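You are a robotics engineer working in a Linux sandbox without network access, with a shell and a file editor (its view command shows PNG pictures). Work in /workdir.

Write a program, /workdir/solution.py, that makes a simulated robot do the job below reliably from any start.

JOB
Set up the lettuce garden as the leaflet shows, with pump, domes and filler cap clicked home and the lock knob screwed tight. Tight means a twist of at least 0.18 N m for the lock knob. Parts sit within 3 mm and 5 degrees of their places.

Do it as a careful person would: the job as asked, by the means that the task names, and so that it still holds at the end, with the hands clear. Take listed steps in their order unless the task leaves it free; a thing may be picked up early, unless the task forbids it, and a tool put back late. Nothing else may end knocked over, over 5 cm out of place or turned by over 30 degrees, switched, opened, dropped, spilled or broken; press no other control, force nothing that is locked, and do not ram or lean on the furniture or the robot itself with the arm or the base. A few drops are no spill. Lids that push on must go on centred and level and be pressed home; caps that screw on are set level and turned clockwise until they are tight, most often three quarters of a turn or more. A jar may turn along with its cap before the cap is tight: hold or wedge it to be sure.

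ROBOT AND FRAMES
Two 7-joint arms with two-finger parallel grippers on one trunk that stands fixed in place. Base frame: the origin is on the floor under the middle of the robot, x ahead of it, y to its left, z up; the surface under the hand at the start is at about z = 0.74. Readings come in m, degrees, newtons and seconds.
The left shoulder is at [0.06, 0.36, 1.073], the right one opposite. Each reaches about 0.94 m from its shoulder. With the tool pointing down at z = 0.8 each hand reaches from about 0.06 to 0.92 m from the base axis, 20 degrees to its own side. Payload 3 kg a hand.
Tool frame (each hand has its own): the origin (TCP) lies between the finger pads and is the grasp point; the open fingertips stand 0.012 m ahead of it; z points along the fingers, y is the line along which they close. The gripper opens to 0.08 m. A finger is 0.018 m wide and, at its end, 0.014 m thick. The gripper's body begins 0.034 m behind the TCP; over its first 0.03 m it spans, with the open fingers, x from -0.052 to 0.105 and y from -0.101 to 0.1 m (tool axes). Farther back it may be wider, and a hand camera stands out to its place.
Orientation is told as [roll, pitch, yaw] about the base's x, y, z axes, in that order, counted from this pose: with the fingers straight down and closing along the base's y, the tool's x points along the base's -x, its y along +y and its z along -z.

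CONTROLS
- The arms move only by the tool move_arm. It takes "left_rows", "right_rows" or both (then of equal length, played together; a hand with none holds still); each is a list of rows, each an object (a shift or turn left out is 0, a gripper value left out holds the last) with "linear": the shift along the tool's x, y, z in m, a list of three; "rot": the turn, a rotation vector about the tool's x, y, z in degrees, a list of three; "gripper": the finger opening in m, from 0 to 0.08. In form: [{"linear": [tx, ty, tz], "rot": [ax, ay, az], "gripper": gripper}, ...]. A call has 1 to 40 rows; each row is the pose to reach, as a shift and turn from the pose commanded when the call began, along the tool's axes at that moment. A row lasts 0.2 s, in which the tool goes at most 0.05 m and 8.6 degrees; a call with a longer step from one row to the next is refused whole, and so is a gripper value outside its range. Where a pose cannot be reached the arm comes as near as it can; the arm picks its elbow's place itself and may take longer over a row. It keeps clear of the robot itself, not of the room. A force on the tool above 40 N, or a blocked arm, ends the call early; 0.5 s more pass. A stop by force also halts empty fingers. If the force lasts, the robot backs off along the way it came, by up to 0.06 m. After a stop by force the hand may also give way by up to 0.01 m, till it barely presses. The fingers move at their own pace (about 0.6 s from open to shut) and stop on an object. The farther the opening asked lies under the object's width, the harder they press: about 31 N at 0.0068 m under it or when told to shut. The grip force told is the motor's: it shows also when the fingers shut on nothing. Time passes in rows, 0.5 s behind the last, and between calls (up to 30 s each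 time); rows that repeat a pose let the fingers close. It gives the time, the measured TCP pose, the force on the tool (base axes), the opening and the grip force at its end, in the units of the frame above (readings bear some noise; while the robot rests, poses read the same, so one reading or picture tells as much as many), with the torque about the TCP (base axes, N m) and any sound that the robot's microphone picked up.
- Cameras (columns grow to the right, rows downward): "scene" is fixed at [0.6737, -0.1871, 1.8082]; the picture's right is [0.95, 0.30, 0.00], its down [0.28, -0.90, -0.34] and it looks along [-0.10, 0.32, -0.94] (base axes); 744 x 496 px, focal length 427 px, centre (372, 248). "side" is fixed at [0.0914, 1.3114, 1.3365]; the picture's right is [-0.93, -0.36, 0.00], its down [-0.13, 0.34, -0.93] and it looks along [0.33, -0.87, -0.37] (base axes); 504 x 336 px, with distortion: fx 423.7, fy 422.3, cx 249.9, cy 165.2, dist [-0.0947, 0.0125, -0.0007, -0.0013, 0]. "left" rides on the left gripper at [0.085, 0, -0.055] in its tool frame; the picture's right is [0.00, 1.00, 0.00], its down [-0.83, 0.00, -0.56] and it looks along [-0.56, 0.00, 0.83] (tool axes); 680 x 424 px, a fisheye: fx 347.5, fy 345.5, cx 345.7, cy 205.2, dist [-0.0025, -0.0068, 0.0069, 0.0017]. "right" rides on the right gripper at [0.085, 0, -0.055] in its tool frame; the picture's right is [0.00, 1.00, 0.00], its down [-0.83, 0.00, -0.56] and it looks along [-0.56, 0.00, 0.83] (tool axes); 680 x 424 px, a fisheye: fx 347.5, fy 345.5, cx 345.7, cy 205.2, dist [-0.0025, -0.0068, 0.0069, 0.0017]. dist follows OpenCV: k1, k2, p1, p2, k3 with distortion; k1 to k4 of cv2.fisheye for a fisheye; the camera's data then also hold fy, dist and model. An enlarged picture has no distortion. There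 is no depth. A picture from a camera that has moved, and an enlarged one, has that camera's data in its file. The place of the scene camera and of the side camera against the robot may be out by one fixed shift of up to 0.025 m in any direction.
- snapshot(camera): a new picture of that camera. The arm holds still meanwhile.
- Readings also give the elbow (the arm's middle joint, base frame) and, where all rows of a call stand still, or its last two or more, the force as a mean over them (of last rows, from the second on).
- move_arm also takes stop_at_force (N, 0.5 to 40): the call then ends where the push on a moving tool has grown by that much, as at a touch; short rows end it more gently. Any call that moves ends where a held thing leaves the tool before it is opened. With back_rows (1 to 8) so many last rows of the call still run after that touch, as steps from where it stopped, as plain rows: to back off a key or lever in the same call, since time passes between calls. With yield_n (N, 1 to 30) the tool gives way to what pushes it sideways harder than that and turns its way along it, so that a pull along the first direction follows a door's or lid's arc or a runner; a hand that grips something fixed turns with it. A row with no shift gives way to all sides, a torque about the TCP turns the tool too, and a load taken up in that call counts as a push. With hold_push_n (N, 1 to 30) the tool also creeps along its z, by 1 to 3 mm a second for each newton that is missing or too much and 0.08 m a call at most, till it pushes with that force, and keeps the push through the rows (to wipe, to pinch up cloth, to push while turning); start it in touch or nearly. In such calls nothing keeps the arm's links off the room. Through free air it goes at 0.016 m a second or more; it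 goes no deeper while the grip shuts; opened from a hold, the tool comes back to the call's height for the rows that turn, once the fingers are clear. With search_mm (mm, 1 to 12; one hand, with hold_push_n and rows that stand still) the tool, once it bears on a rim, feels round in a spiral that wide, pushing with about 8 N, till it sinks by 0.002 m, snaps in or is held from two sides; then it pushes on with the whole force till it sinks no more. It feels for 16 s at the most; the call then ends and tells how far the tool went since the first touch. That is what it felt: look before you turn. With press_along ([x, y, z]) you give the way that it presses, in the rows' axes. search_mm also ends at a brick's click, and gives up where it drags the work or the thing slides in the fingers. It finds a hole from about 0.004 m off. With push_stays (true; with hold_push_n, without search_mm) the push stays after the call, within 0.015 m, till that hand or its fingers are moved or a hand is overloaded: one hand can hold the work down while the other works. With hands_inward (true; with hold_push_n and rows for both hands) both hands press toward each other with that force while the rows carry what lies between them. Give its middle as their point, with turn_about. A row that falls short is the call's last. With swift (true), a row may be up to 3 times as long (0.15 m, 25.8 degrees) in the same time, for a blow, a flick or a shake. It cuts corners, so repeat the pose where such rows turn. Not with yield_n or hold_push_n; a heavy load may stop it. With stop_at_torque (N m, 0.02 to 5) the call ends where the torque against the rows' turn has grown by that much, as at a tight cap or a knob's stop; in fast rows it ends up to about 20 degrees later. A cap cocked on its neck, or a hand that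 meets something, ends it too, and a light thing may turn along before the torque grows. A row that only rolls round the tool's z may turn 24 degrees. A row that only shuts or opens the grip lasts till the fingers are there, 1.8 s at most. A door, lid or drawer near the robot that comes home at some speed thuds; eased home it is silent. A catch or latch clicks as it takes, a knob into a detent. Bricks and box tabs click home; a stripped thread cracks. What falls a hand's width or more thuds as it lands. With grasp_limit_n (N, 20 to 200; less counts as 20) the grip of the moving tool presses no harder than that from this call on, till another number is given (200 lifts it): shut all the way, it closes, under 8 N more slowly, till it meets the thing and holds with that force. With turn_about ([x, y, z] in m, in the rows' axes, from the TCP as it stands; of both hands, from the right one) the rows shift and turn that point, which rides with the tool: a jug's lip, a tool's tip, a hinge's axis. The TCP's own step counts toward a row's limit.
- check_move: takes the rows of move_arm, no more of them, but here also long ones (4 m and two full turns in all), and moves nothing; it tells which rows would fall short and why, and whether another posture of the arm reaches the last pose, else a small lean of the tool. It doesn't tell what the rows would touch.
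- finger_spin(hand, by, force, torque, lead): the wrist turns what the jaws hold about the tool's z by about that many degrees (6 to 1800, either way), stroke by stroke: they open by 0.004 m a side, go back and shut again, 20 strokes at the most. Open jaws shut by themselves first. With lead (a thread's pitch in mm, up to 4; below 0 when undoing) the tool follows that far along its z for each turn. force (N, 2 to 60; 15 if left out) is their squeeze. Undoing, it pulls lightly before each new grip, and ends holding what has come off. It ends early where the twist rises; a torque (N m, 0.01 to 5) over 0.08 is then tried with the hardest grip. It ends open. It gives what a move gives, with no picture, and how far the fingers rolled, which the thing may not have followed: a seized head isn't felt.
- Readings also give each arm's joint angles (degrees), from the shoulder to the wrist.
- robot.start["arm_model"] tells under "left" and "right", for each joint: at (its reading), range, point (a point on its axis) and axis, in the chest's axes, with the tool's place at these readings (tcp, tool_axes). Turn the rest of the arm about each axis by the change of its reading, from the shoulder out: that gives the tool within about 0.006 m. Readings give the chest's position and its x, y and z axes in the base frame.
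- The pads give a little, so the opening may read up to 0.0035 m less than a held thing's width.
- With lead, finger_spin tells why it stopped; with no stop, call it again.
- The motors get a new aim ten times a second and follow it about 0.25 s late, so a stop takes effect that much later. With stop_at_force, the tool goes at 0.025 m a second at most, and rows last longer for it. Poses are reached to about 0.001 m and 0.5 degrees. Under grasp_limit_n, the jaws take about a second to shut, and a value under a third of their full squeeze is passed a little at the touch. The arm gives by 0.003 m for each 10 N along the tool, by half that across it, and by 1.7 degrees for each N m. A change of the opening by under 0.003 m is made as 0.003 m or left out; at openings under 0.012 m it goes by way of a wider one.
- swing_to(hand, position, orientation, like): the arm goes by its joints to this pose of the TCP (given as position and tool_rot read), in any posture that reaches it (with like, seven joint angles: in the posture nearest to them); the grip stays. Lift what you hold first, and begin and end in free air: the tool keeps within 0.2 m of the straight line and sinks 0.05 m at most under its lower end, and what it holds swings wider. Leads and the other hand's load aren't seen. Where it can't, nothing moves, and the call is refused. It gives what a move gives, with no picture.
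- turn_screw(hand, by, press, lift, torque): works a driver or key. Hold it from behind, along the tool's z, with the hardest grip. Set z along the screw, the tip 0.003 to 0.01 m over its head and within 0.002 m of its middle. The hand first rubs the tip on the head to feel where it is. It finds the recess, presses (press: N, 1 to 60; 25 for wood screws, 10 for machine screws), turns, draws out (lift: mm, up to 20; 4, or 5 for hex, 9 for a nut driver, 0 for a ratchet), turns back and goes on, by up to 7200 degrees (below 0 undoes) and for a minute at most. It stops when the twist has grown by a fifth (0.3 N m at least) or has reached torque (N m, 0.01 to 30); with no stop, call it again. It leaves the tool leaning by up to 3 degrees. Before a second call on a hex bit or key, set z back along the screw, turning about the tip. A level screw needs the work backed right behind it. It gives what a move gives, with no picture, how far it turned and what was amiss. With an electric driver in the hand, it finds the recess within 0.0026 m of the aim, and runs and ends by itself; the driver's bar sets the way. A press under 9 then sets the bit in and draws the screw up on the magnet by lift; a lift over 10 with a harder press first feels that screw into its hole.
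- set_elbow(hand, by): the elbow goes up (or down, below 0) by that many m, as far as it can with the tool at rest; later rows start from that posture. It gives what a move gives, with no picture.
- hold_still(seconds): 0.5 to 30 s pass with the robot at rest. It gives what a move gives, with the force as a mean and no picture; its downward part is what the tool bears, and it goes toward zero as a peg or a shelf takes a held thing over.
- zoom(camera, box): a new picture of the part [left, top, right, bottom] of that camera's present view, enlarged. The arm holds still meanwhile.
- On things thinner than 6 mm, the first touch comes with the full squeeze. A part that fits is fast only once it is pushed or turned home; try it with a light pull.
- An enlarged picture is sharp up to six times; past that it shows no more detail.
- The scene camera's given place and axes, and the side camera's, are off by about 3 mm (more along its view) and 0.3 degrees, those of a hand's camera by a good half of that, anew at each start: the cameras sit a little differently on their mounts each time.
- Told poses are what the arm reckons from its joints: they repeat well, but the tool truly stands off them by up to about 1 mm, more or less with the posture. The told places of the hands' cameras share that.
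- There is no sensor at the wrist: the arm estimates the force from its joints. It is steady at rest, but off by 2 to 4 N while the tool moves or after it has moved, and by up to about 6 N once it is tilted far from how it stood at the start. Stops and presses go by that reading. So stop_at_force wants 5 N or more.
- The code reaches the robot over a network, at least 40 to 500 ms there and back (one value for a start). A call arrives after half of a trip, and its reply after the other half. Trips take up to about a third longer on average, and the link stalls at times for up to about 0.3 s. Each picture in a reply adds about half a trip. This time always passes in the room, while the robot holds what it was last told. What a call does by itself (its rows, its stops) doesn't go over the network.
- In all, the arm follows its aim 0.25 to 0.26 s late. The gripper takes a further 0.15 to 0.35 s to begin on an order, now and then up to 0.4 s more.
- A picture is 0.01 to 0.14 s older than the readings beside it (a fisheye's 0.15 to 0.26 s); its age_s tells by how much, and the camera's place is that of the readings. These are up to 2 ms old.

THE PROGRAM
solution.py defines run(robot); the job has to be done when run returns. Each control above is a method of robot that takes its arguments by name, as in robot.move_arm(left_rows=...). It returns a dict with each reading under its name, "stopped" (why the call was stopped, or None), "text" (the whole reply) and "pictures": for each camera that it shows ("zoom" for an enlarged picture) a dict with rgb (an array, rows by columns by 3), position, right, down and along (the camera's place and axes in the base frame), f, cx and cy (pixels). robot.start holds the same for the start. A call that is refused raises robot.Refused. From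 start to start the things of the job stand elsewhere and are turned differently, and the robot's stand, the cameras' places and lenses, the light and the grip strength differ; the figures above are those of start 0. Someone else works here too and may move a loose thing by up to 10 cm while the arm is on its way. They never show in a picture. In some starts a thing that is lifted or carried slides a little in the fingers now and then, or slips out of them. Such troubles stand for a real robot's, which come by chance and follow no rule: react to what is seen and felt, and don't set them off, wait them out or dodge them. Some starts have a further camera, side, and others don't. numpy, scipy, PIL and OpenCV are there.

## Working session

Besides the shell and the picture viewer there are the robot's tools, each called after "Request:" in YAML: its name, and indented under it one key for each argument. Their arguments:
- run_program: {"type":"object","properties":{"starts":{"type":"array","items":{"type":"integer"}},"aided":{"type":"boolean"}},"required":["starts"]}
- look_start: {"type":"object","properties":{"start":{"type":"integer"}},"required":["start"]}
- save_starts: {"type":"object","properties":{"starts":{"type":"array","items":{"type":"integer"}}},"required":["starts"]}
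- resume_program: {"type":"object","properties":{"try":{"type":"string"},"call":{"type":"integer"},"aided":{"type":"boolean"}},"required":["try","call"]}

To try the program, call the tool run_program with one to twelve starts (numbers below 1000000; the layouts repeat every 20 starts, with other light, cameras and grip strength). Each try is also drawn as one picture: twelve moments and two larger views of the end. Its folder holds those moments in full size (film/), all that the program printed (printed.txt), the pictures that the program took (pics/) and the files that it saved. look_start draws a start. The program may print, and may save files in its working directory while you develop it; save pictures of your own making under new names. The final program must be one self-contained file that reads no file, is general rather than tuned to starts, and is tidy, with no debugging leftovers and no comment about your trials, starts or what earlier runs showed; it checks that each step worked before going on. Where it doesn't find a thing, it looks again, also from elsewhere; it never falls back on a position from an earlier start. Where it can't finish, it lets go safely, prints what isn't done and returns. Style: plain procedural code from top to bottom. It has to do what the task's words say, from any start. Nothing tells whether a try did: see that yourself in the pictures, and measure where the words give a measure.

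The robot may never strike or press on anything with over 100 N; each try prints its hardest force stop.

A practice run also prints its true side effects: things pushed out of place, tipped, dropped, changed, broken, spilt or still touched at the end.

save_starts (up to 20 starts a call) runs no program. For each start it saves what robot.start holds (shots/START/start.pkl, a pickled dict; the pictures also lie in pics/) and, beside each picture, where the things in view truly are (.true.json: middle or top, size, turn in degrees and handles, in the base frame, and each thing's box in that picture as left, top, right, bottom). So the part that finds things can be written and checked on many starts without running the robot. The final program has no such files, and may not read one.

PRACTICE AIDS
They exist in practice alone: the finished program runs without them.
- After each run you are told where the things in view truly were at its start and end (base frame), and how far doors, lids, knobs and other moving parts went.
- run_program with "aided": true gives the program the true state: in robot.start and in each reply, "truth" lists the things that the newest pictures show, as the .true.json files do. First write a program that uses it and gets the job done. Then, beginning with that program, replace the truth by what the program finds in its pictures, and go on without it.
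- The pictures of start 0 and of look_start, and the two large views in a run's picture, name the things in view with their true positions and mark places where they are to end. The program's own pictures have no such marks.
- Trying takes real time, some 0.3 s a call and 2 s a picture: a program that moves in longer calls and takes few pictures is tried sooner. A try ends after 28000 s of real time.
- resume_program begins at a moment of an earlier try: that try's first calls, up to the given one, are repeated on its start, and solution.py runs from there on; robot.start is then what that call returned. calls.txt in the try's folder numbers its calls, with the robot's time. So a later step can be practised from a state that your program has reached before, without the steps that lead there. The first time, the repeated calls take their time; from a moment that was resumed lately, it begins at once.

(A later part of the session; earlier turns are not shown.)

```bash
cd /workdir; cat src/a_geom.py src/b_parts.py src/c_fit.py
```

```text
"""Sets up the lettuce garden, step by step as the leaflet shows.

Every part is found by fitting a wire model of it to the pictures of the hand cameras. It is then
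gripped, measured again in the fingers, brought over its place, felt into it and checked.
Poses are 4 x 4 matrices in metres; the parts' own shapes are in millimetres.
"""
from itertools import chain, islice
from types import SimpleNamespace as NS

import cv2
import numpy as np
from numpy.linalg import inv, norm
from scipy.ndimage import maximum_filter, median_filter
from scipy.spatial.transform import Rotation

MM = 0.001
UP = np.array([0.0, 0.0, 1.0])
TABLE = 0.740
TRAY = TABLE + 4 * MM
TOOL_DOWN = np.diag([-1.0, 1.0, -1.0])
HANDS = ("left", "right")

state = NS(robot=None, reading=None, heard="", mount={}, pictures=0, cache={}, things=[], load=None, vacant=[], done=[])


class Trouble(Exception):
    """A step went wrong in a way that calls for a fresh look."""


class Impasse(Exception):
    """The job cannot go on."""


# ---------------------------------------------------------------- poses

def frame(position=(0, 0, 0), turn=np.eye(3)):
    pose = np.eye(4)
    pose[:3, :3], pose[:3, 3] = turn, position
    return pose


def spin(vector):
    return Rotation.from_rotvec(vector, degrees=True).as_matrix()


def euler(roll, pitch, yaw):
    return Rotation.from_euler("xyz", [roll, pitch, yaw], degrees=True).as_matrix()


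def upright(position, yaw=0.0):
    return frame(position, spin([0, 0, yaw]))


def offset(x=0.0, y=0.0, z=0.0, yaw=0.0):
    return upright(np.array([x, y, z]) * MM, yaw)


def raised(pose, height):
    return frame(pose[:3, 3] + UP * height, pose[:3, :3])


def around(pose, step):
    """The pose and its eight neighbours, step mm away."""
    return [pose @ offset(x, y) for x in (-step, 0, step) for y in (-step, 0, step)]


def nudged(pose, change):
    """The pose shifted by change[:3] mm and turned about its origin by change[3:] degrees."""
    return frame(pose[:3, 3] + np.asarray(change[:3]) * MM, spin(change[3:]) @ pose[:3, :3])


def carry(pose, points):
    return np.asarray(points) @ pose[:3, :3].T + pose[:3, 3]


def unit(vectors):
    return vectors / np.maximum(norm(vectors, axis=-1, keepdims=True), 1e-12)


def heading(vector):
    return np.degrees(np.arctan2(vector[1], vector[0]))


def wrapped(angle):
    return (angle + 180) % 360 - 180


def angle_between(a, b):
    return np.degrees(np.arccos(np.clip(unit(a) @ unit(b), -1, 1)))


def apart(a, b):
    """The level distance between two poses."""
    return norm(a[:2, 3] - b[:2, 3])


# ---------------------------------------------------------------- shapes

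def box(low, high, fillet=0.0, trim=1.0, cut=False, drawn=True):
    return NS(form="box", low=np.array(low, float), high=np.array(high, float), fillet=fillet, trim=trim,
              cut=cut, drawn=drawn)


def block(half_x, half_y, bottom, top, x=0.0, y=0.0, **options):
    return box([x - half_x, y - half_y, bottom], [x + half_x, y + half_y, top], **options)


def lathe(profile, rings, x=0.0, y=0.0, cut=False, ripple=0.0):
    """A round body from (radius, height) pairs; rings are the pairs that show as an edge, ripple is its fluting."""
    return NS(form="lathe", profile=np.array(profile, float), rings=rings, at=np.array([x, y, 0.0]), cut=cut,
              drawn=True, ripple=ripple)


def bore(radius, bottom, top, x=0.0, y=0.0, rings=(1, 2)):
    return lathe([(radius, bottom - 2), (radius, bottom), (radius, top), (radius, top + 2)], rings, x, y, cut=True)


def line(start, end, printed=False):
    return NS(form="line", start=np.array(start, float), end=np.array(end, float), printed=printed)


def rectangle(half_x, half_y, z, x=0.0, y=0.0, trim=1.0):
    return ([line([x - half_x + trim, y + s * half_y, z], [x + half_x - trim, y + s * half_y, z]) for s in (-1, 1)]
            + [line([x + s * half_x, y - half_y + trim, z], [x + s * half_x, y + half_y - trim, z]) for s in (-1, 1)])


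RIM = 2.9
BASKET_HOLES = [(-62, -27), (-62, 27), (62, -27), (62, 27)]
CAP_HOLE, GAUGE_HOLE, SOCKET = (0, -36), (0, 36), (0, 74.1)
SLATS = [first + side * 8.125 * k for first, side in ((30.3, 1), (-33.3, -1)) for k in range(7)]
DOME_TOP = [(18.15 * np.cos(a), 23.8 + 11.9 * np.sin(a)) for a in np.radians(np.arange(0, 90, 14.8))]

SHAPES = {
    "base": [block(105, 60, 0, 84.7, drawn=False), block(102, 57, 4, 95, cut=True, drawn=False),
             *rectangle(105, 60, 84.7, trim=7), *rectangle(105 - RIM, 60 - RIM, 84.7, trim=7),
             *rectangle(105, 60, 0, trim=7),
             line([-94, 52.1, 79], [94, 52.1, 79]), line([-94, -52.1, 79], [94, -52.1, 79]),
             block(14.1, 14.1, 0, 85, *SOCKET), block(9.3, 9.3, 25, 95, *SOCKET, cut=True, drawn=False),
             *rectangle(11.3, 11.3, 85, *SOCKET),
             block(21.6, 16.6, 4.2, 13.7), block(18.6, 13.6, 4, 20, cut=True, drawn=False),
             *rectangle(18.6, 13.6, 4.4)],
    "deck": [block(101.5, 56.5, -6, 0, trim=6), *[bore(15.4, -6, 0, *hole) for hole in BASKET_HOLES],
             bore(6.12, -6, 0, *GAUGE_HOLE), bore(10.8, -6, 0, *CAP_HOLE), block(21.7, 6, -3, 20, fillet=2.5)],
    "pump": [block(18, 13, 0, 38, fillet=2.9), lathe([(4, 38), (4, 48)], [1])],
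    "cap": [lathe([(8.6, 0), (10.3, 2), (10.3, 7), (14.5, 7.01), (14.5, 10), (8, 10.01), (8, 24)], [4, 6])],
    "gauge": [lathe([(5.8, 0), (5.8, 55), (9.5, 55.01), (9.5, 58.3), (7, 58.31), (7, 80.3), (5, 83.3)], [3])],
    "basket": [lathe([(11.9, 0), (15, 40), (19, 40.01), (19, 52), (15, 52.01), (15, 55)], [3, 5]),
               bore(12.1, 20, 55, rings=[2])],
    "plug": [lathe([(7.3, 0), (8.6, 3), (11.4, 60)], [2])],
    "dome": [lathe([(18.15, 0), *DOME_TOP], [1])],
    "post": [block(9, 9, 2, 200), block(6, 6, 200, 217.9), block(5, 5, 210, 219.4),
             lathe([(2.8, 219.4), (2.8, 229.8), (1.8, 231)], [2])],
    "hood": [block(100, 45, 0, 11.5, 0, -74.2, fillet=4.5, trim=4), block(11, 37.5, 4, 26.8, 0, -71.3, fillet=4),
             block(16.2, 16.2, 0, 19), block(6.1, 6.1, -2, 25, cut=True, drawn=False), *rectangle(6.1, 6.1, 19),
             block(16, 9, 2, 10, 0, -25, drawn=False),
             *[line([x, -98, 11.5], [x, -50, 11.5], printed=True) for slat in SLATS for x in (slat - 1.8, slat + 1.8)],
             *[line([x - 1, y, 11.5], [x + 1, y, 11.5], printed=True) for x in SLATS for y in (-99.2, -49.2)]],
    "knob": [lathe([(7.3, 0), (7.3, 13.1), (14.7, 13.11), (14.7, 24.5), (13.2, 26)], [3, 4], ripple=0.75)],
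}


def depth_in(shape, points):
    """How deep points lie inside a shape; below zero outside it."""
    x, y, z = np.moveaxis(points, -1, 0).astype(np.float32, order="C")
    depth = np.full_like(x, -1000)
    for piece in shape:
        if piece.form == "box":
            over = [np.maximum(low - along, along - high) + piece.fillet
                    for along, low, high in zip((x, y, z), piece.low.tolist(), piece.high.tolist())]
            outside = np.sqrt(sum(np.maximum(each, 0) ** 2 for each in over))
            inside = piece.fillet - outside - np.minimum(np.maximum(np.maximum(over[0], over[1]), over[2]), 0)
        elif piece.form == "lathe":
            radii, heights = piece.profile.T
            inside = np.interp(z, heights, radii) - np.sqrt((x - piece.at[0]) ** 2 + (y - piece.at[1]) ** 2)
            inside = np.minimum(inside, np.minimum(z - heights[0], heights[-1] - z))
        else:
            continue
        depth = np.minimum(depth, -inside) if piece.cut else np.maximum(depth, inside)
    return depth


def stretch(start, end, step, trim=0.0):
    length = norm(end - start)
    count = max(1, int((length - 2 * trim) / step))
    shares = (trim + (length - 2 * trim) * (np.arange(count) + 0.5) / count) / length
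    return start + shares[:, None] * (end - start), np.tile((end - start) / length, (count, 1))


def box_outline(piece, eye, step):
    corners = (piece.low + piece.fillet, piece.high - piece.fillet)
    for axis in range(3):
        across = [(axis + 1) % 3, (axis + 2) % 3]
        for sides in ((0, 0), (0, 1), (1, 0), (1, 1)):
            start, end = corners[0].copy(), corners[1].copy()
            start[across] = end[across] = [corners[side][k] for side, k in zip(sides, across)]
            if norm(end - start) < 2 * piece.trim + 2:
                continue
            points, ways = stretch(start, end, step, piece.trim)
            if not piece.fillet:
                yield points, ways
                continue
            for sign in (1, -1):
                outward = sign * unit(np.cross(ways, eye - points))
                grazed = (outward[:, across] * (np.array(sides) - 0.5) >= 0).all(1)
                yield (points + outward * piece.fillet)[grazed], ways[grazed]


def lathe_outline(piece, eye, step):
    eye = eye - piece.at
    spans = np.diff(np.vstack([piece.profile[0] * [0, 1], piece.profile, piece.profile[-1] * [0, 1]]), axis=0)
    for index, (radius, z) in enumerate(piece.profile):
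        angles = np.linspace(0, 2 * np.pi, max(12, int(6.28 * radius / step)), endpoint=False)
        cos, sin = np.cos(angles), np.sin(angles)
        below, above = ((eye[0] * cos + eye[1] * sin - radius) * rise > (eye[2] - z) * run
                        for run, rise in spans[index:index + 2])
        shown = ((below != above) & (not piece.cut)) | (index in piece.rings)
        yield (piece.at + np.c_[radius * cos, radius * sin, z + 0 * cos])[shown], np.c_[-sin, cos, 0 * cos][shown]
    for start, end in zip(piece.profile[:-1], piece.profile[1:]):
        if piece.cut or end[1] - start[1] < 0.1:
            continue
        points, ways = stretch(start, end, step)
        cos = (points[:, 0] - (points[:, 1] - eye[2]) * ways[:, 0] / ways[:, 1]) / max(norm(eye[:2]), 1e-6)
        points, ways, cos = points[abs(cos) < 1], ways[abs(cos) < 1], cos[abs(cos) < 1]
        for sign in (1, -1):
            angles = np.arctan2(eye[1], eye[0]) + sign * np.arccos(cos)
            outward = np.c_[np.cos(angles), np.sin(angles)]
            yield piece.at + np.c_[points[:, :1] * outward, points[:, 1]], np.c_[ways[:, :1] * outward, ways[:, 1]]


def outline(shape, eye, step):
    """Points on the edges and silhouettes of a shape as seen from eye, with their directions."""
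    runs = []
    for piece in shape:
        if piece.form == "line":
            runs.append(stretch(piece.start, piece.end, step))
        elif piece.drawn:
            runs += (box_outline if piece.form == "box" else lathe_outline)(piece, eye, step)
    return np.vstack([points for points, _ in runs]), np.vstack([ways for _, ways in runs])


def fingers(width):
    half = width / MM / 2
    return [piece for side in (-1, 1) for piece in (block(9.5, 7, -7, 12, 0, side * (half + 7)),
                                                    block(11, 9, -34, -7, 0, side * (half + 17)))]


HAND_BODY = [block(24, 102, -150, -34), box([0, -20, -100], [106, 20, -36]), box([-52, -18, -100], [0, 18, -38]),
             block(46, 46, -280, -100)]
EYES = [np.array([x, y, 1]) * 1000.0 for x in (-1, 1) for y in (-1, 1)]
HULLS = {kind: np.unique(np.vstack([outline(shape, eye, 6)[0] for eye in EYES]).round(), axis=0) * MM
         for kind, shape in SHAPES.items()}

# ---------------------------------------------------------------- seeing

CACHE_BYTES = 45e6
WIDE = (3, 2, 1.2, 0.7, 0.5)
FINE = (1.5, 1, 0.7, 0.5)
SIGHT_STEPS = np.r_[1:8:1.0, 8:50:3.0, 50:150:5.0, 150:280:12.0]


def project(view, points, camera=None):
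    seen = carry(inv(view.camera if camera is None else camera), points)
    return seen[..., :2] / seen[..., 2:] * view.f + view.centre


def in_picture(view, pixels, margin=6):
    (height, width), columns, rows = view.rgb.shape[:2], pixels[..., 0], pixels[..., 1]
    return (columns > margin) & (columns < width - 1 - margin) & (rows > margin) & (rows < height - 1 - margin)


def pixels_per_mm(view, point):
    return view.f * MM / norm(point - view.camera[:3, 3])


def shrunk(view, scale):
    """The picture at a smaller scale, in tones that make edges in shadow as strong as lit ones."""
    small = cv2.resize(view.rgb.astype(np.float32), None, fx=scale, fy=scale, interpolation=cv2.INTER_AREA)
    return 100 * np.log(small + 25)


def sample(image, pixels):
    return cv2.remap(image, pixels.astype(np.float32), None, cv2.INTER_LINEAR, borderMode=cv2.BORDER_REPLICATE)


def unhidden(view, points, hiding):
    """Which of the points no (shape, pose, margin) in hiding covers in this view."""
    clear = np.ones(len(points), bool)
    toward = unit(view.camera[:3, 3] - points)
    for shape, pose, margin in hiding:
        starts, ways = (points - pose[:3, 3])[clear] @ pose[:3, :3] / MM, toward[clear] @ pose[:3, :3]
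        steps = np.maximum(-(starts * ways).sum(1) - 100, 0) + SIGHT_STEPS[:, None]
        sight = starts.T[:, None] + ways.T[:, None] * steps
        clear[clear] = depth_in(shape, np.moveaxis(sight, 0, -1)).max(0) < margin
    return clear


def visible_outline(view, shape, pose, step, others=()):
    """The outline that neither the fingers nor other (shape, pose) pairs hide, in the shape's axes and in metres."""
    points, ways = outline(shape, carry(inv(pose), view.camera[:3, 3]) / MM, step)
    placed = carry(pose, points * MM)
    shown = abs((unit(view.camera[:3, 3] - placed) * (ways @ pose[:3, :3].T)).sum(1)) < 0.97
    shown[shown] = unhidden(view, placed[shown], [(shape, pose, 0.12), (fingers(view.opening), view.tool, -0.6),
                                                  *[(other, place, -0.6) for other, place in others]])
    return points[shown] * MM, ways[shown]


def edge_maps(view, scale):
    """For eight directions, how clearly an edge runs that way at each pixel, from 0 to 255."""
    tones = cv2.GaussianBlur(shrunk(view, scale), (0, 0), 0.7)
    across, down = (cv2.Sobel(tones, -1, 1 - k, k) / 8 for k in (0, 1))
    angles = np.arange(8, dtype=np.float32) * np.pi / 8
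    slopes = np.array([np.sqrt(np.square(down * np.cos(a) - across * np.sin(a)) @ np.ones(3, np.float32))
                       for a in angles])
    slopes = np.maximum(slopes - np.roll(slopes, 4, axis=0), 0)
    return np.array([cv2.GaussianBlur(255 * s / (s + 4), (0, 0), 0.8) for s in slopes], np.uint8)


def soft_tones(view, _):
    return cv2.GaussianBlur(shrunk(view, 1), (0, 0), 0.9)


def cached(view, maker, key):
    """maker(view, key), kept while it is among the last few that were asked for."""
    entry = state.cache.pop((view.number, key), None)
    state.cache[view.number, key] = entry = maker(view, key) if entry is None else entry
    while sum(each.nbytes for each in state.cache.values()) > CACHE_BYTES:
        del state.cache[next(iter(state.cache))]
    return entry


def support(view, points, ways, pose, shifts, spacing):
    """How well edges bear out an outline at each of many shifts of its pose, from 0 to 1."""
    if len(points) < 8:
        return np.zeros(len(shifts))
    scale = min(1, 2 * MM / spacing / pixels_per_mm(view, pose[:3, 3]))
    maps = cached(view, edge_maps, 2 ** (np.round(2 * np.log2(scale)) / 2))
    placed = carry(pose, points)
    tangents = project(view, placed + ways @ pose[:3, :3].T * 1e-4) - project(view, placed)
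    directions = np.round(np.arctan2(tangents[:, 1], tangents[:, 0]) / (np.pi / 8)).astype(int) % 8
    seen, moves = carry(inv(view.camera), placed), shifts @ view.camera[:3, :3]
    x, y, z = (np.add.outer(moves[:, k], seen[:, k], dtype=np.float32) for k in range(3))
    columns, rows = (((along / z * view.f + centre + 0.5) * (maps.shape[2] / view.rgb.shape[1])).astype(np.int32)
                     for along, centre in zip((x, y), view.centre.tolist()))
    inside = (columns > 0) & (columns < maps.shape[2] - 1) & (rows > 0) & (rows < maps.shape[1] - 1)
    found = maps.take((directions * maps.shape[1] + rows) * maps.shape[2] + columns, mode="clip") * inside
    return found.sum(1) / 255 / np.maximum(inside.sum(1), 0.7 * len(points))


def nearest_edges(view, points, ways, reach):
    """Looks across an outline for edges, reach pixels each way: their places, normals and strengths."""
    tones = cached(view, soft_tones, "tones")
    pixels = project(view, points)
    tangents = unit(project(view, points + ways * 1e-4) - pixels)
    normals = tangents[:, ::-1] * [-1, 1]
    steps = np.arange(-reach - 2, reach + 3)
    profiles = np.mean([sample(tones, (pixels + tangents * k)[:, None] + normals[:, None] * steps[:, None])
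                        for k in (-4, -2, 0, 2, 4)], axis=0)
    slopes = norm(profiles[:, 2:] - profiles[:, :-2], axis=2) / 2
    before, slope, after, steps = slopes[:, :-2], slopes[:, 1:-1], slopes[:, 2:], steps[2:-2]
    merit = (slope >= before) * (slope > after) * slope / (slope + 5) * np.exp(-(steps / reach) ** 2)
    peak = (np.arange(len(points)), merit.argmax(1))
    bend = np.minimum(before[peak] - 2 * slope[peak] + after[peak], -1e-6)
    shifts = steps[peak[1]] + np.clip((before[peak] - after[peak]) / bend / 2, -0.5, 0.5)
    edges = pixels + normals * shifts[:, None]
    ends = sample(tones, edges[:, None] + tangents[:, None] * np.array([[-1.5], [1.5]]))
    strength = np.maximum(slope[peak] - norm(ends[:, 0] - ends[:, 1], axis=1) / 2, 0) * (merit[peak] > 0)
    return edges, normals, strength ** 2 / (strength ** 2 + 2)


def best(fits):
    return max(fits, key=lambda each: each.merit)


def fit(views, shape, pose, leeway, others=(), reaches=WIDE, about=None, mount_leeway=(1e-4,) * 6):
    """Fits a shape's pose, and if asked the camera's mount, to the edges in the views.

    leeway tells how far the pose may be off, in mm along and degrees round the axes of about. The share of the
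    visible outline that lies on an edge is given as quality for the worst view and as merit for all of them.
    """
    def changed(by):
        return about @ nudged(np.eye(4), by[:6]) @ inv(about) @ pose

    about = frame(pose[:3, 3]) if about is None else about
    mounts = [inv(view.tool) @ view.camera for view in views]
    prior = np.diag(np.r_[leeway, mount_leeway] ** -2.0)
    probes = np.vstack([np.zeros(12), np.eye(12) / 100])
    change, shares = np.zeros(12), [0.0]
    for reach in np.maximum(reaches, 2 * getattr(shape[0], "ripple", 0)):
        placed, misses, slopes, weights, bands = changed(change), [], [], [], []
        for view, mount in zip(views, mounts):
            view.camera = view.tool @ nudged(mount, change[6:])
            scale = pixels_per_mm(view, placed[:3, 3])
            points, ways = visible_outline(view, shape, placed, max(0.8, 5 / scale), others)
            inside = in_picture(view, project(view, carry(placed, points)))
            if inside.sum() < 8:
                continue
            points, ways, band = points[inside], ways[inside], max(3, round(reach * scale))
            edges, normals, strengths = nearest_edges(view, carry(placed, points), ways @ placed[:3, :3].T, band)
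            tried = np.array([((project(view, carry(changed(x), points), view.tool @ nudged(mount, x[6:]))
                                - edges) * normals).sum(1) for x in change + probes])
            misses.append(tried[0])
            slopes.append((tried[1:] - tried[0]).T * 100)
            weights.append(strengths)
            bands.append(np.full(len(points), max(0.8, band / 3.5, scale / 4.5)))
        if not misses:
            break
        ends = np.cumsum([len(each) for each in misses])[:-1]
        misses, slopes, weights, bands = map(np.concatenate, (misses, slopes, weights, bands))
        step = np.zeros(12)
        for _ in range(8):
            trust = weights / (1 + ((misses + slopes @ step) / bands) ** 2) ** 2
            step = -np.linalg.solve(slopes.T @ (slopes * trust[:, None]) + prior,
                                    slopes.T @ (trust * misses) + prior @ change)
        change += step
        shares = [each.mean() for each in np.split(weights * (abs(misses + slopes @ step) < 1.5 * bands), ends)]
    return NS(pose=changed(change), mount=nudged(mounts[0], change[6:]), quality=min(shares), merit=np.mean(shares))
```

```bash
cd /workdir; cat src/d_arm.py src/e_find.py
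```

```text
# ---------------------------------------------------------------- arms

CAMERA = frame([0.085, 0, -0.055], spin([0, -34.2, 0]) @ spin([0, 0, 90]))
WRIST_MIDDLE = {"left": -45.0, "right": 45.0}
WRIST_PLAY = 148.0
ARM_SPAN = 0.703
ARM_LINKS = np.array([0.3266, 0.3928])
WRIST_OFFSET = 0.088
WRIST = np.array([0, 0, -0.207])


def command(name, **arguments):
    try:
        state.reading = getattr(state.robot, name)(**arguments)
    except state.robot.Refused as refusal:
        raise Trouble(f"the robot refused a call: {refusal}") from None
    state.heard += " ".join(text for text in state.reading["text"].splitlines() if text.startswith("heard"))
    return state.reading


def tool(hand):
    return frame(state.reading[hand + "_position"], euler(*state.reading[hand + "_tool_rot"]) @ TOOL_DOWN)


def opening(hand):
    return state.reading[hand + "_grip_width"]


def borne(hand):
    """The downward force on the tool."""
    return -state.reading[hand + "_wrist_force"][2]


def pointing_down(position, yaw, pitch=0.0):
    return frame(position, euler(0, pitch, yaw) @ TOOL_DOWN)


def shoulder(hand):
    start = state.robot.start
    return np.array(start["chest position"]) + start["arm_model"][hand]["point"][0]


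def bearing(hand, position):
    return heading(position - shoulder(hand))


def wrist_angles(hand, pose):
    """Roll, pitch and yaw of a tool pose, with the yaw unwound into the wrist's range."""
    angles = Rotation.from_matrix(pose[:3, :3] @ TOOL_DOWN).as_euler("xyz", degrees=True)
    middle = bearing(hand, pose[:3, 3]) + WRIST_MIDDLE[hand]
    angles[2] = middle + wrapped(angles[2] - middle)
    return angles


def overreach(hand, pose):
    """How far the wrist would lie beyond the arm's comfortable span."""
    wrist = carry(pose, WRIST) - shoulder(hand)
    axial = wrist @ pose[:3, 2]
    return np.hypot(axial, norm(wrist - axial * pose[:3, 2]) - WRIST_OFFSET) - ARM_SPAN


def reachable(hand, pose):
    twist = wrist_angles(hand, pose)[2] - bearing(hand, pose[:3, 3]) - WRIST_MIDDLE[hand]
    return overreach(hand, pose) <= 0 and abs(twist) <= WRIST_PLAY


def within_reach(hand, pose):
    """The pose, drawn toward the shoulder as far as is needed to reach it."""
    inward = unit((shoulder(hand) - pose[:3, 3]) * [1, 1, 0])
    while overreach(hand, pose) > 0:
        pose = frame(pose[:3, 3] + inward * 0.004, pose[:3, :3])
    return pose


def row(start, pose):
    step = inv(start) @ pose
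    return {"linear": step[:3, 3].tolist(), "rot": Rotation.from_matrix(step[:3, :3]).as_rotvec(degrees=True).tolist()}


def course(hand, start, goal, pace):
    """Poses on the straight way between two poses, eased at both ends, with the wrist turning the way it can go."""
    here, there = wrist_angles(hand, start), wrist_angles(hand, goal)
    shift, turn = goal[:3, 3] - start[:3, 3], there - here
    count = int(np.ceil(max(norm(shift) / pace, norm(turn) / 7.5, 1)))
    weights = np.r_[0.4, np.ones(count), 0.4] if count > 1 else np.ones(1)
    return [frame(start[:3, 3] + shift * share, euler(*(here + turn * share)) @ TOOL_DOWN)
            for share in np.cumsum(weights) / weights.sum()]


def move(hand, goal, pace=0.04, gripper=None, **options):
    """A straight move, pace metres to a row. Tells why it was stopped, or None."""
    for _ in range(4):
        start = tool(hand)
        poses = course(hand, start, goal, pace)
        poses, rest = (poses, []) if len(poses) <= 24 else (poses[:22], poses[22:])
        rows = [row(start, pose) for pose in poses]
        if gripper is not None:
            rows[0]["gripper"] = gripper
        stopped = command("move_arm", **{hand + "_rows": rows}, **options)["stopped"]
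        if stopped or not rest:
            return stopped


def arm_angles(hand, pose):
    """With the elbow straight up: the arm's bearing and the slopes of its two links, in radians."""
    wrist = carry(pose, WRIST) - shoulder(hand)
    out, up = norm(wrist[:2]) - WRIST_OFFSET, wrist[2]
    span = min(np.hypot(out, up), ARM_SPAN)
    bends = np.arccos((ARM_LINKS ** 2 + span ** 2 - ARM_LINKS[::-1] ** 2) / (2 * ARM_LINKS * span))
    return np.r_[np.arctan2(wrist[1], wrist[0]), np.arctan2(up, out) + bends * [1, -1]]


def arc(hand, start, goal):
    """Poses on the way that a swing takes."""
    ends = [np.r_[arm_angles(hand, pose), wrist_angles(hand, pose)] for pose in (start, goal)]
    for ahead, *slopes, roll, pitch, yaw in np.linspace(*ends, 20):
        out, up = ARM_LINKS @ np.cos(slopes) + WRIST_OFFSET, ARM_LINKS @ np.sin(slopes)
        wrist = shoulder(hand) + [out * np.cos(ahead), out * np.sin(ahead), up]
        yield frame(wrist, euler(roll, pitch, yaw) @ TOOL_DOWN) @ frame(-WRIST)


def swing(hand, goal):
    """Goes by the joints, so that the elbow stays upright and clear of what stands beside the robot."""
    ahead, upper, fore = np.degrees(arm_angles(hand, goal))
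    roll, pitch, yaw = wrist_angles(hand, goal)
    side = np.sign(WRIST_MIDDLE[hand])
    like = np.array([side * ahead, 75.4 - upper, 0, 26.7 + upper - fore, 0, 77.9 + fore, side * (ahead - yaw)])
    try:
        return command("swing_to", hand=hand, position=goal[:3, 3].tolist(), like=like.tolist(),
                       orientation=np.array([roll, pitch, wrapped(yaw)]).tolist())["stopped"]
    except Trouble:
        note("swing refused")
        return move(hand, goal)


def set_fingers(hand, width, **options):
    return command("move_arm", **{hand + "_rows": [{"gripper": width}]}, **options)


def look(hand, points, margin):
    """An enlarged picture from the hand's camera that shows the points and a margin round them."""
    command("hold_still", seconds=0.5)
    lens = state.robot.start["pictures"][hand]
    height, width = lens["rgb"].shape[:2]
    seen = carry(inv(tool(hand) @ CAMERA), np.atleast_2d(points))
    off_axis = np.arctan2(norm(seen[:, :2], axis=1), seen[:, 2])[:, None]
    pixels = [lens["cx"], lens["cy"]] + unit(seen[:, :2]) * off_axis * lens["f"]
    spread = np.arctan(margin / norm(seen, axis=1))[:, None] * lens["f"]
    low, high = (pixels - spread).min(0), (pixels + spread).max(0)
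    half = np.clip((high - low).max() / 2, 45, height / 2)
    centre = np.clip((low + high) / 2, half, [width - half, height - half])
    box = [int(edge) for edge in np.r_[centre - half, centre + half]]
    picture = state.robot.zoom(camera=hand, box=box)["pictures"]["zoom"]
    axes = Rotation.from_matrix(np.array([picture["right"], picture["down"], picture["along"]]).T).as_matrix()
    pose = frame(tool(hand)[:3, 3], axes @ CAMERA[:3, :3].T)
    state.pictures += 1
    return NS(number=state.pictures, tool=pose, camera=pose @ state.mount.get(hand, CAMERA), opening=opening(hand),
              aim=np.atleast_2d(points).mean(0), radius=margin, rgb=picture["rgb"], f=picture["f"],
              centre=np.array([picture["cx"], picture["cy"]]))


def viewpoint(hand, point, distance, yaw, pitch=0.0):
    """The tool pose from which the camera sees a point clear of the fingers."""
    turn = euler(0, pitch, yaw) @ TOOL_DOWN
    sight = turn @ np.array([-0.4, 0, 0.917])
    return within_reach(hand, frame(point - sight * distance - turn @ CAMERA[:3, 3], turn))


# ---------------------------------------------------------------- finding

def ring(radius, z):
    return [(radius * np.cos(a), radius * np.sin(a), z) for a in np.arange(8) * np.pi / 4]


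def looks(colours, radius, top, period=0, middle=(0, 0), foot=0, witnesses=0, crisp=0.45):
    """How a standing part looks, in mm and degrees.

    colours tells where which colours show. period is the turn after which the outline repeats (0 if it is round)
    and foot how much of it a holder may hide. witnesses is how many views have to agree on a part that has no
    colour of its own, and crisp the least quality of a true fit from close by.
    """
    return NS(colours=colours, radius=radius, top=top, period=period, middle=np.array([*middle, 0]) * MM, foot=foot,
              witnesses=witnesses, crisp=crisp)


LOOKS = {
    "base": looks({"pale": ring(40, 85)}, 120, 85, period=180, crisp=0.38),
    "deck": looks({"green": ring(20, 0)}, 115, 20, period=180),
    "hood": looks({"green": ring(6, 27)}, 110, 27, period=180, middle=(0, -74.2)),
    "post": looks({"any": [(0, 0, 100)]}, 20, 231, period=90, foot=32, witnesses=2),
    "cap": looks({"orange": ring(4, 24) + ring(11, 10)}, 15, 24),
    "gauge": looks({"blue": ring(3, 82)}, 10, 84, foot=28),
    "knob": looks({"green": ring(9, 26)}, 15, 26, crisp=0.42),
    "pump": looks({"dark": ring(9, 36)}, 22, 48, period=180, crisp=0.6),
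    "basket": looks({"dark": ring(15, 52)}, 19, 55, foot=12),
    "plug": looks({"brown": ring(9, 55), "leafy": ring(3, 70)}, 12, 70, foot=12, crisp=0.38),
    "dome": looks({"clear": ring(9, 28)}, 18, 36, crisp=0.38),
}
COUNTS = {"basket": 4, "plug": 4, "dome": 4}
FLOORS = {"base": TABLE, "deck": TRAY + 6 * MM}
LARGE = ("base", "deck", "hood")
TELLTALES = {
    "base": [block(14.1, 14.1, 80, 85, *SOCKET), *rectangle(11.3, 11.3, 85, *SOCKET)],
    "deck": [block(30, 50, -6, 0, drawn=False), bore(6.12, -6, 0, *GAUGE_HOLE), bore(10.8, -6, 0, *CAP_HOLE)],
    "hood": [block(16.2, 16.2, 14, 19), *rectangle(6.1, 6.1, 19)],
}


def ramp(values, none, full):
    return np.clip((values - none) / (full - none), 0, 1).astype(np.float32)


def colour_map(view, colour):
    """How well each pixel matches a colour, from 0 to 1, whatever the light."""
    tones = np.log(cv2.GaussianBlur(view.rgb.astype(np.float32), (0, 0), 1.5) + 10)
    red, green, blue = np.moveaxis(tones, 2, 0)

    def backdrop(channel):
        small = cv2.resize(channel, None, fx=0.125, fy=0.125, interpolation=cv2.INTER_AREA)
        span = 2 * int(min(4.5 * pixels_per_mm(view, view.camera[:3, 3] * [1, 1, 0] + UP * TRAY), 20)) + 1
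        return cv2.resize(median_filter(small, span), channel.shape[::-1])

    return {
        "green": lambda: ramp(green - np.maximum(red, blue), 0.08, 0.2),
        "leafy": lambda: ramp(green - blue, 0.15, 0.35) * ramp(green - red, -0.12, -0.02),
        "orange": lambda: ramp(red - green, 0.2, 0.35) * ramp(red - blue, 0.6, 0.85),
        "blue": lambda: ramp(blue - red, 0.2, 0.4) * ramp(green - red, 0.05, 0.2),
        "brown": lambda: ramp(red - blue, 0.05, 0.25) * ramp(np.percentile(red, 75) - red, 0.1, 0.4),
        "dark": lambda: ramp(np.percentile(blue, 85) - tones.max(2), 0.15, 0.5),
        "pale": lambda: ramp(red - blue, 0.45, 0.3) * ramp((red + blue) / 2 - green, 0.08, 0.04)
                        * ramp(green - np.maximum(red, blue), 0.15, 0.08) * ramp(green, 4.0, 4.4),
        "clear": lambda: ramp(green - red - backdrop(green - red), 0.02, 0.08)
                         * ramp(green - np.maximum(red, blue), 0.2, 0.1),
        "any": lambda: np.ones_like(red),
    }[colour]().astype(np.float16)


def colour_share(view, kind, middles):
    """How well the part's colours show if it stands with its middle at these points, from 0 to 1."""
    def shows(colour, points):
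        pixels = project(view, points)
        inside = in_picture(view, pixels)
        columns, rows = (pixels.T * inside).round().astype(int)
        return cached(view, colour_map, colour)[rows, columns].astype(float) * inside

    shares = [sum(shows(colour, middles + mark) for mark in np.array(marks) * MM) / len(marks)
              for colour, marks in LOOKS[kind].colours.items()]
    return np.minimum(shares[0], 3 * shares[-1])


def sketch(shape, spacing):
    """The shape without the printed lines that a search this coarse cannot tell apart."""
    return [piece for piece in shape if spacing < 1.6 * MM or not getattr(piece, "printed", False)]


def home_in(view, shape, pose, spacing, axes, pivot, turn, others=()):
    """Searches ever more finely round a pose: along the first two axes, and turned about the third."""
    grid = np.array([a * axes[0] + b * axes[1] for a in range(-3, 4) for b in range(-3, 4)])
    while spacing > 0.5 * MM:
        step = max(1.5 * spacing / MM, 7 / pixels_per_mm(view, pivot))
        points, ways = visible_outline(view, sketch(shape, spacing), pose, step, others)
        turned = [frame(pivot, spin(axes[2] * turn * k)) @ frame(-pivot) @ pose
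                  for k in (range(-2, 3) if turn else [0])]
        scores = np.array([support(view, points, ways, each, grid * spacing, spacing) for each in turned])
        which, where = np.unravel_index((scores - 0.002 * norm(grid, axis=1)).argmax(), scores.shape)
        pose, pivot = frame(grid[where] * spacing) @ turned[which], pivot + grid[where] * spacing
        spacing, turn = spacing / 2, turn / 2
    return pose


def middle_of(kind, pose):
    return carry(pose, LOOKS[kind].middle)


def half_turned(kind, pose):
    return pose @ upright(2 * LOOKS[kind].middle, 180)


def lookalikes(kind, pose):
    """The poses that a coarse search cannot tell from this one."""
    if kind in TELLTALES:
        return [pose, half_turned(kind, pose)]
    return [pose @ offset(yaw=yaw) for yaw in np.arange(0, 180 if kind == "pump" else 1, 22.5)]


def holder(kind, pose):
    return [([block(13, 13, 0, LOOKS[kind].foot)], pose)] if LOOKS[kind].foot else []


def sighting(view, kind, pose, spacing, others=()):
    """Pins down a standing part near a pose, and rates how sure that is and how much of it shows."""
    part, shape, foot = LOOKS[kind], SHAPES[kind], holder(kind, pose)
    turn = np.degrees(spacing / MM / part.radius) if part.period else 0
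    pose = home_in(view, shape, pose, spacing, np.eye(3), middle_of(kind, pose), turn, [*others, *foot])
    found = fit([view], shape, pose, [2, 2, 0.3, 0.01, 0.01, 2 if part.period else 0.01], [*others, *foot], FINE)
    colour = colour_share(view, kind, middle_of(kind, found.pose)[None])[0]
    whole, _ = visible_outline(view, shape, pose, part.radius / 8, foot)
    shown = carry(pose, whole)
    shown = in_picture(view, project(view, shown)) & unhidden(view, shown, [(s, p, 0) for s, p in others])
    return NS(pose=found.pose, quality=found.quality, score=found.quality * min(1, 0.2 + colour),
              shown=shown.sum() / (len(shown) + 1))


def scan(view, kind, spots, spacing):
    """How well a view bears out a standing part with its middle at each of the spots, and at which yaw."""
    part, shape = LOOKS[kind], sketch(SHAPES[kind], spacing)
    shares, scores, yaws = colour_share(view, kind, spots), np.zeros(len(spots)), np.zeros(len(spots))
    tiles = np.floor(spots[:, :2] / 0.07) @ [1, 100] * (kind not in LARGE)
    for tile in np.unique(tiles[shares > 0.4]):
        members = np.flatnonzero((tiles == tile) & (shares > 0.4))
        middle = spots[members].mean(0)
        for turns, yaw in enumerate(np.arange(0, max(part.period, 1), 5 if kind in LARGE else 22.5)):
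            pose = upright(middle, yaw) @ frame(-part.middle)
            if turns == 0 or kind not in LARGE:
                seen_from = upright([*view.camera[:2, 3], middle[2]]) if kind in LARGE else pose
                points, ways = visible_outline(view, shape, seen_from, 1.5 * spacing / MM)
            rated = support(view, points, ways, pose, spots[members] - middle, spacing) * (1 + shares[members])
            yaws[members[rated > scores[members]]] = yaw
            scores[members] = np.maximum(scores[members], rated)
    return scores, yaws


def hunt(views, kind, floor, known):
    """Yields the likeliest poses of a part that stands at a height, clear of the known things. All views vote."""
    part = LOOKS[kind]
    spacing = np.clip(part.radius / 6, 2, 7) * MM
    bounds = np.array([view.aim[:2] + side * min(1.2 * view.radius, 0.26) for view in views for side in (-1, 1)])
    lines = map(np.arange, bounds.min(0), bounds.max(0), [spacing] * 2)
    spots = np.stack(np.meshgrid(*lines, floor), axis=-1, dtype=np.float32)[:, :, 0]
    votes, voters, top, yaws, witness = np.zeros((5, *spots.shape[:2]), np.float32)
    for index, view in enumerate(views):
        seen = norm(spots - view.aim, axis=-1) < 1.6 * view.radius
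        seen[seen] = in_picture(view, project(view, spots[seen] + UP * min(part.top, 100) * MM), 15)
        scores, turns = np.zeros((2, *seen.shape), np.float32)
        scores[seen], turns[seen] = scan(view, kind, spots[seen], spacing)
        votes, voters = votes + maximum_filter(scores, 3) * seen, voters + seen
        yaws[scores > top], witness[scores > top], top = turns[scores > top], index, np.maximum(scores, top)
    votes = votes / np.maximum(voters + 0.3, part.witnesses) + 0.1 * top
    if part.witnesses:
        votes -= 0.9 * median_filter(votes, 11)
    for thing in known:
        votes[covers(thing, spots)] = 0
    while votes.max() > 0.1:
        peak = np.unravel_index(votes.argmax(), votes.shape)
        pose = upright(spots[peak], yaws[peak]) @ frame(-part.middle)
        yield sighting(views[int(witness[peak])], kind, pose, spacing).pose
        votes[norm(spots - spots[peak], axis=-1) < min(1.5 * part.radius, 40) * MM] = 0


def covers(thing, points, margin=0.0):
    """Whether points lie within a thing's outline as seen from above."""
    inside = (carry(inv(thing.pose), points) - LOOKS[thing.kind].middle)[..., :2] / MM
    half = {"base": (105, 60), "deck": (101, 56), "hood": (100, 45)}.get(thing.kind)
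    if half:
        return (abs(inside) < np.add(half, margin)).all(-1)
    return norm(inside, axis=-1) < LOOKS[thing.kind].radius + margin


def neighbours(things, point, radius=0.1):
    return [(SHAPES[thing.kind], thing.pose) for thing in things if covers(thing, point, radius / MM)]


def rating(views, kind, pose, known):
    """A part at a pose, scored by all views that show the place; proof tells how well its telltale features show."""
    middle = middle_of(kind, pose) + UP * min(LOOKS[kind].top, 100) * MM
    views = [view for view in views if in_picture(view, project(view, middle), 15)]
    checks = [sighting(view, kind, pose, 1.5 * MM, neighbours(known, middle)) for view in views]
    weights = np.array([check.shown for check in checks]) ** 3
    proof = sum(weight * fit([view], TELLTALES[kind], check.pose, [0.1] * 3 + [0.01] * 3, reaches=(1,)).quality
                for view, check, weight in zip(views, checks, weights) if kind in TELLTALES)
    score = weights @ [check.score for check in checks] / max(weights.sum() + 0.1, LOOKS[kind].witnesses)
    if checks:
        pose = max(checks, key=lambda check: check.score * check.shown).pose
    return NS(kind=kind, pose=pose, host=None, seat=None, sure=True, doubts=0, score=score, proof=proof)


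def stocktake(views, kind, floor, count, known, bar):
    """Up to count standing parts of a kind, clear of the known things, that the views agree on."""
    rated, found = [], []
    for pose in islice(hunt(views, kind, floor, known), 6 if kind in LARGE else 40 if LOOKS[kind].witnesses else 20):
        ratings = [rating(views, kind, each, known) for each in lookalikes(kind, pose)]
        rated.append(max(ratings, key=lambda each: (each.proof, each.score)))
        if sum(each.score > 0.6 for each in rated[:-1]) >= count:
            break
    for thing in sorted(rated, key=lambda each: -each.score):
        taken = any(covers(other, middle_of(kind, thing.pose), 5) for other in known + found)
        if len(found) < count and thing.score > bar + 0.06 * LOOKS[kind].witnesses and not taken:
            found.append(thing)
    return found
```

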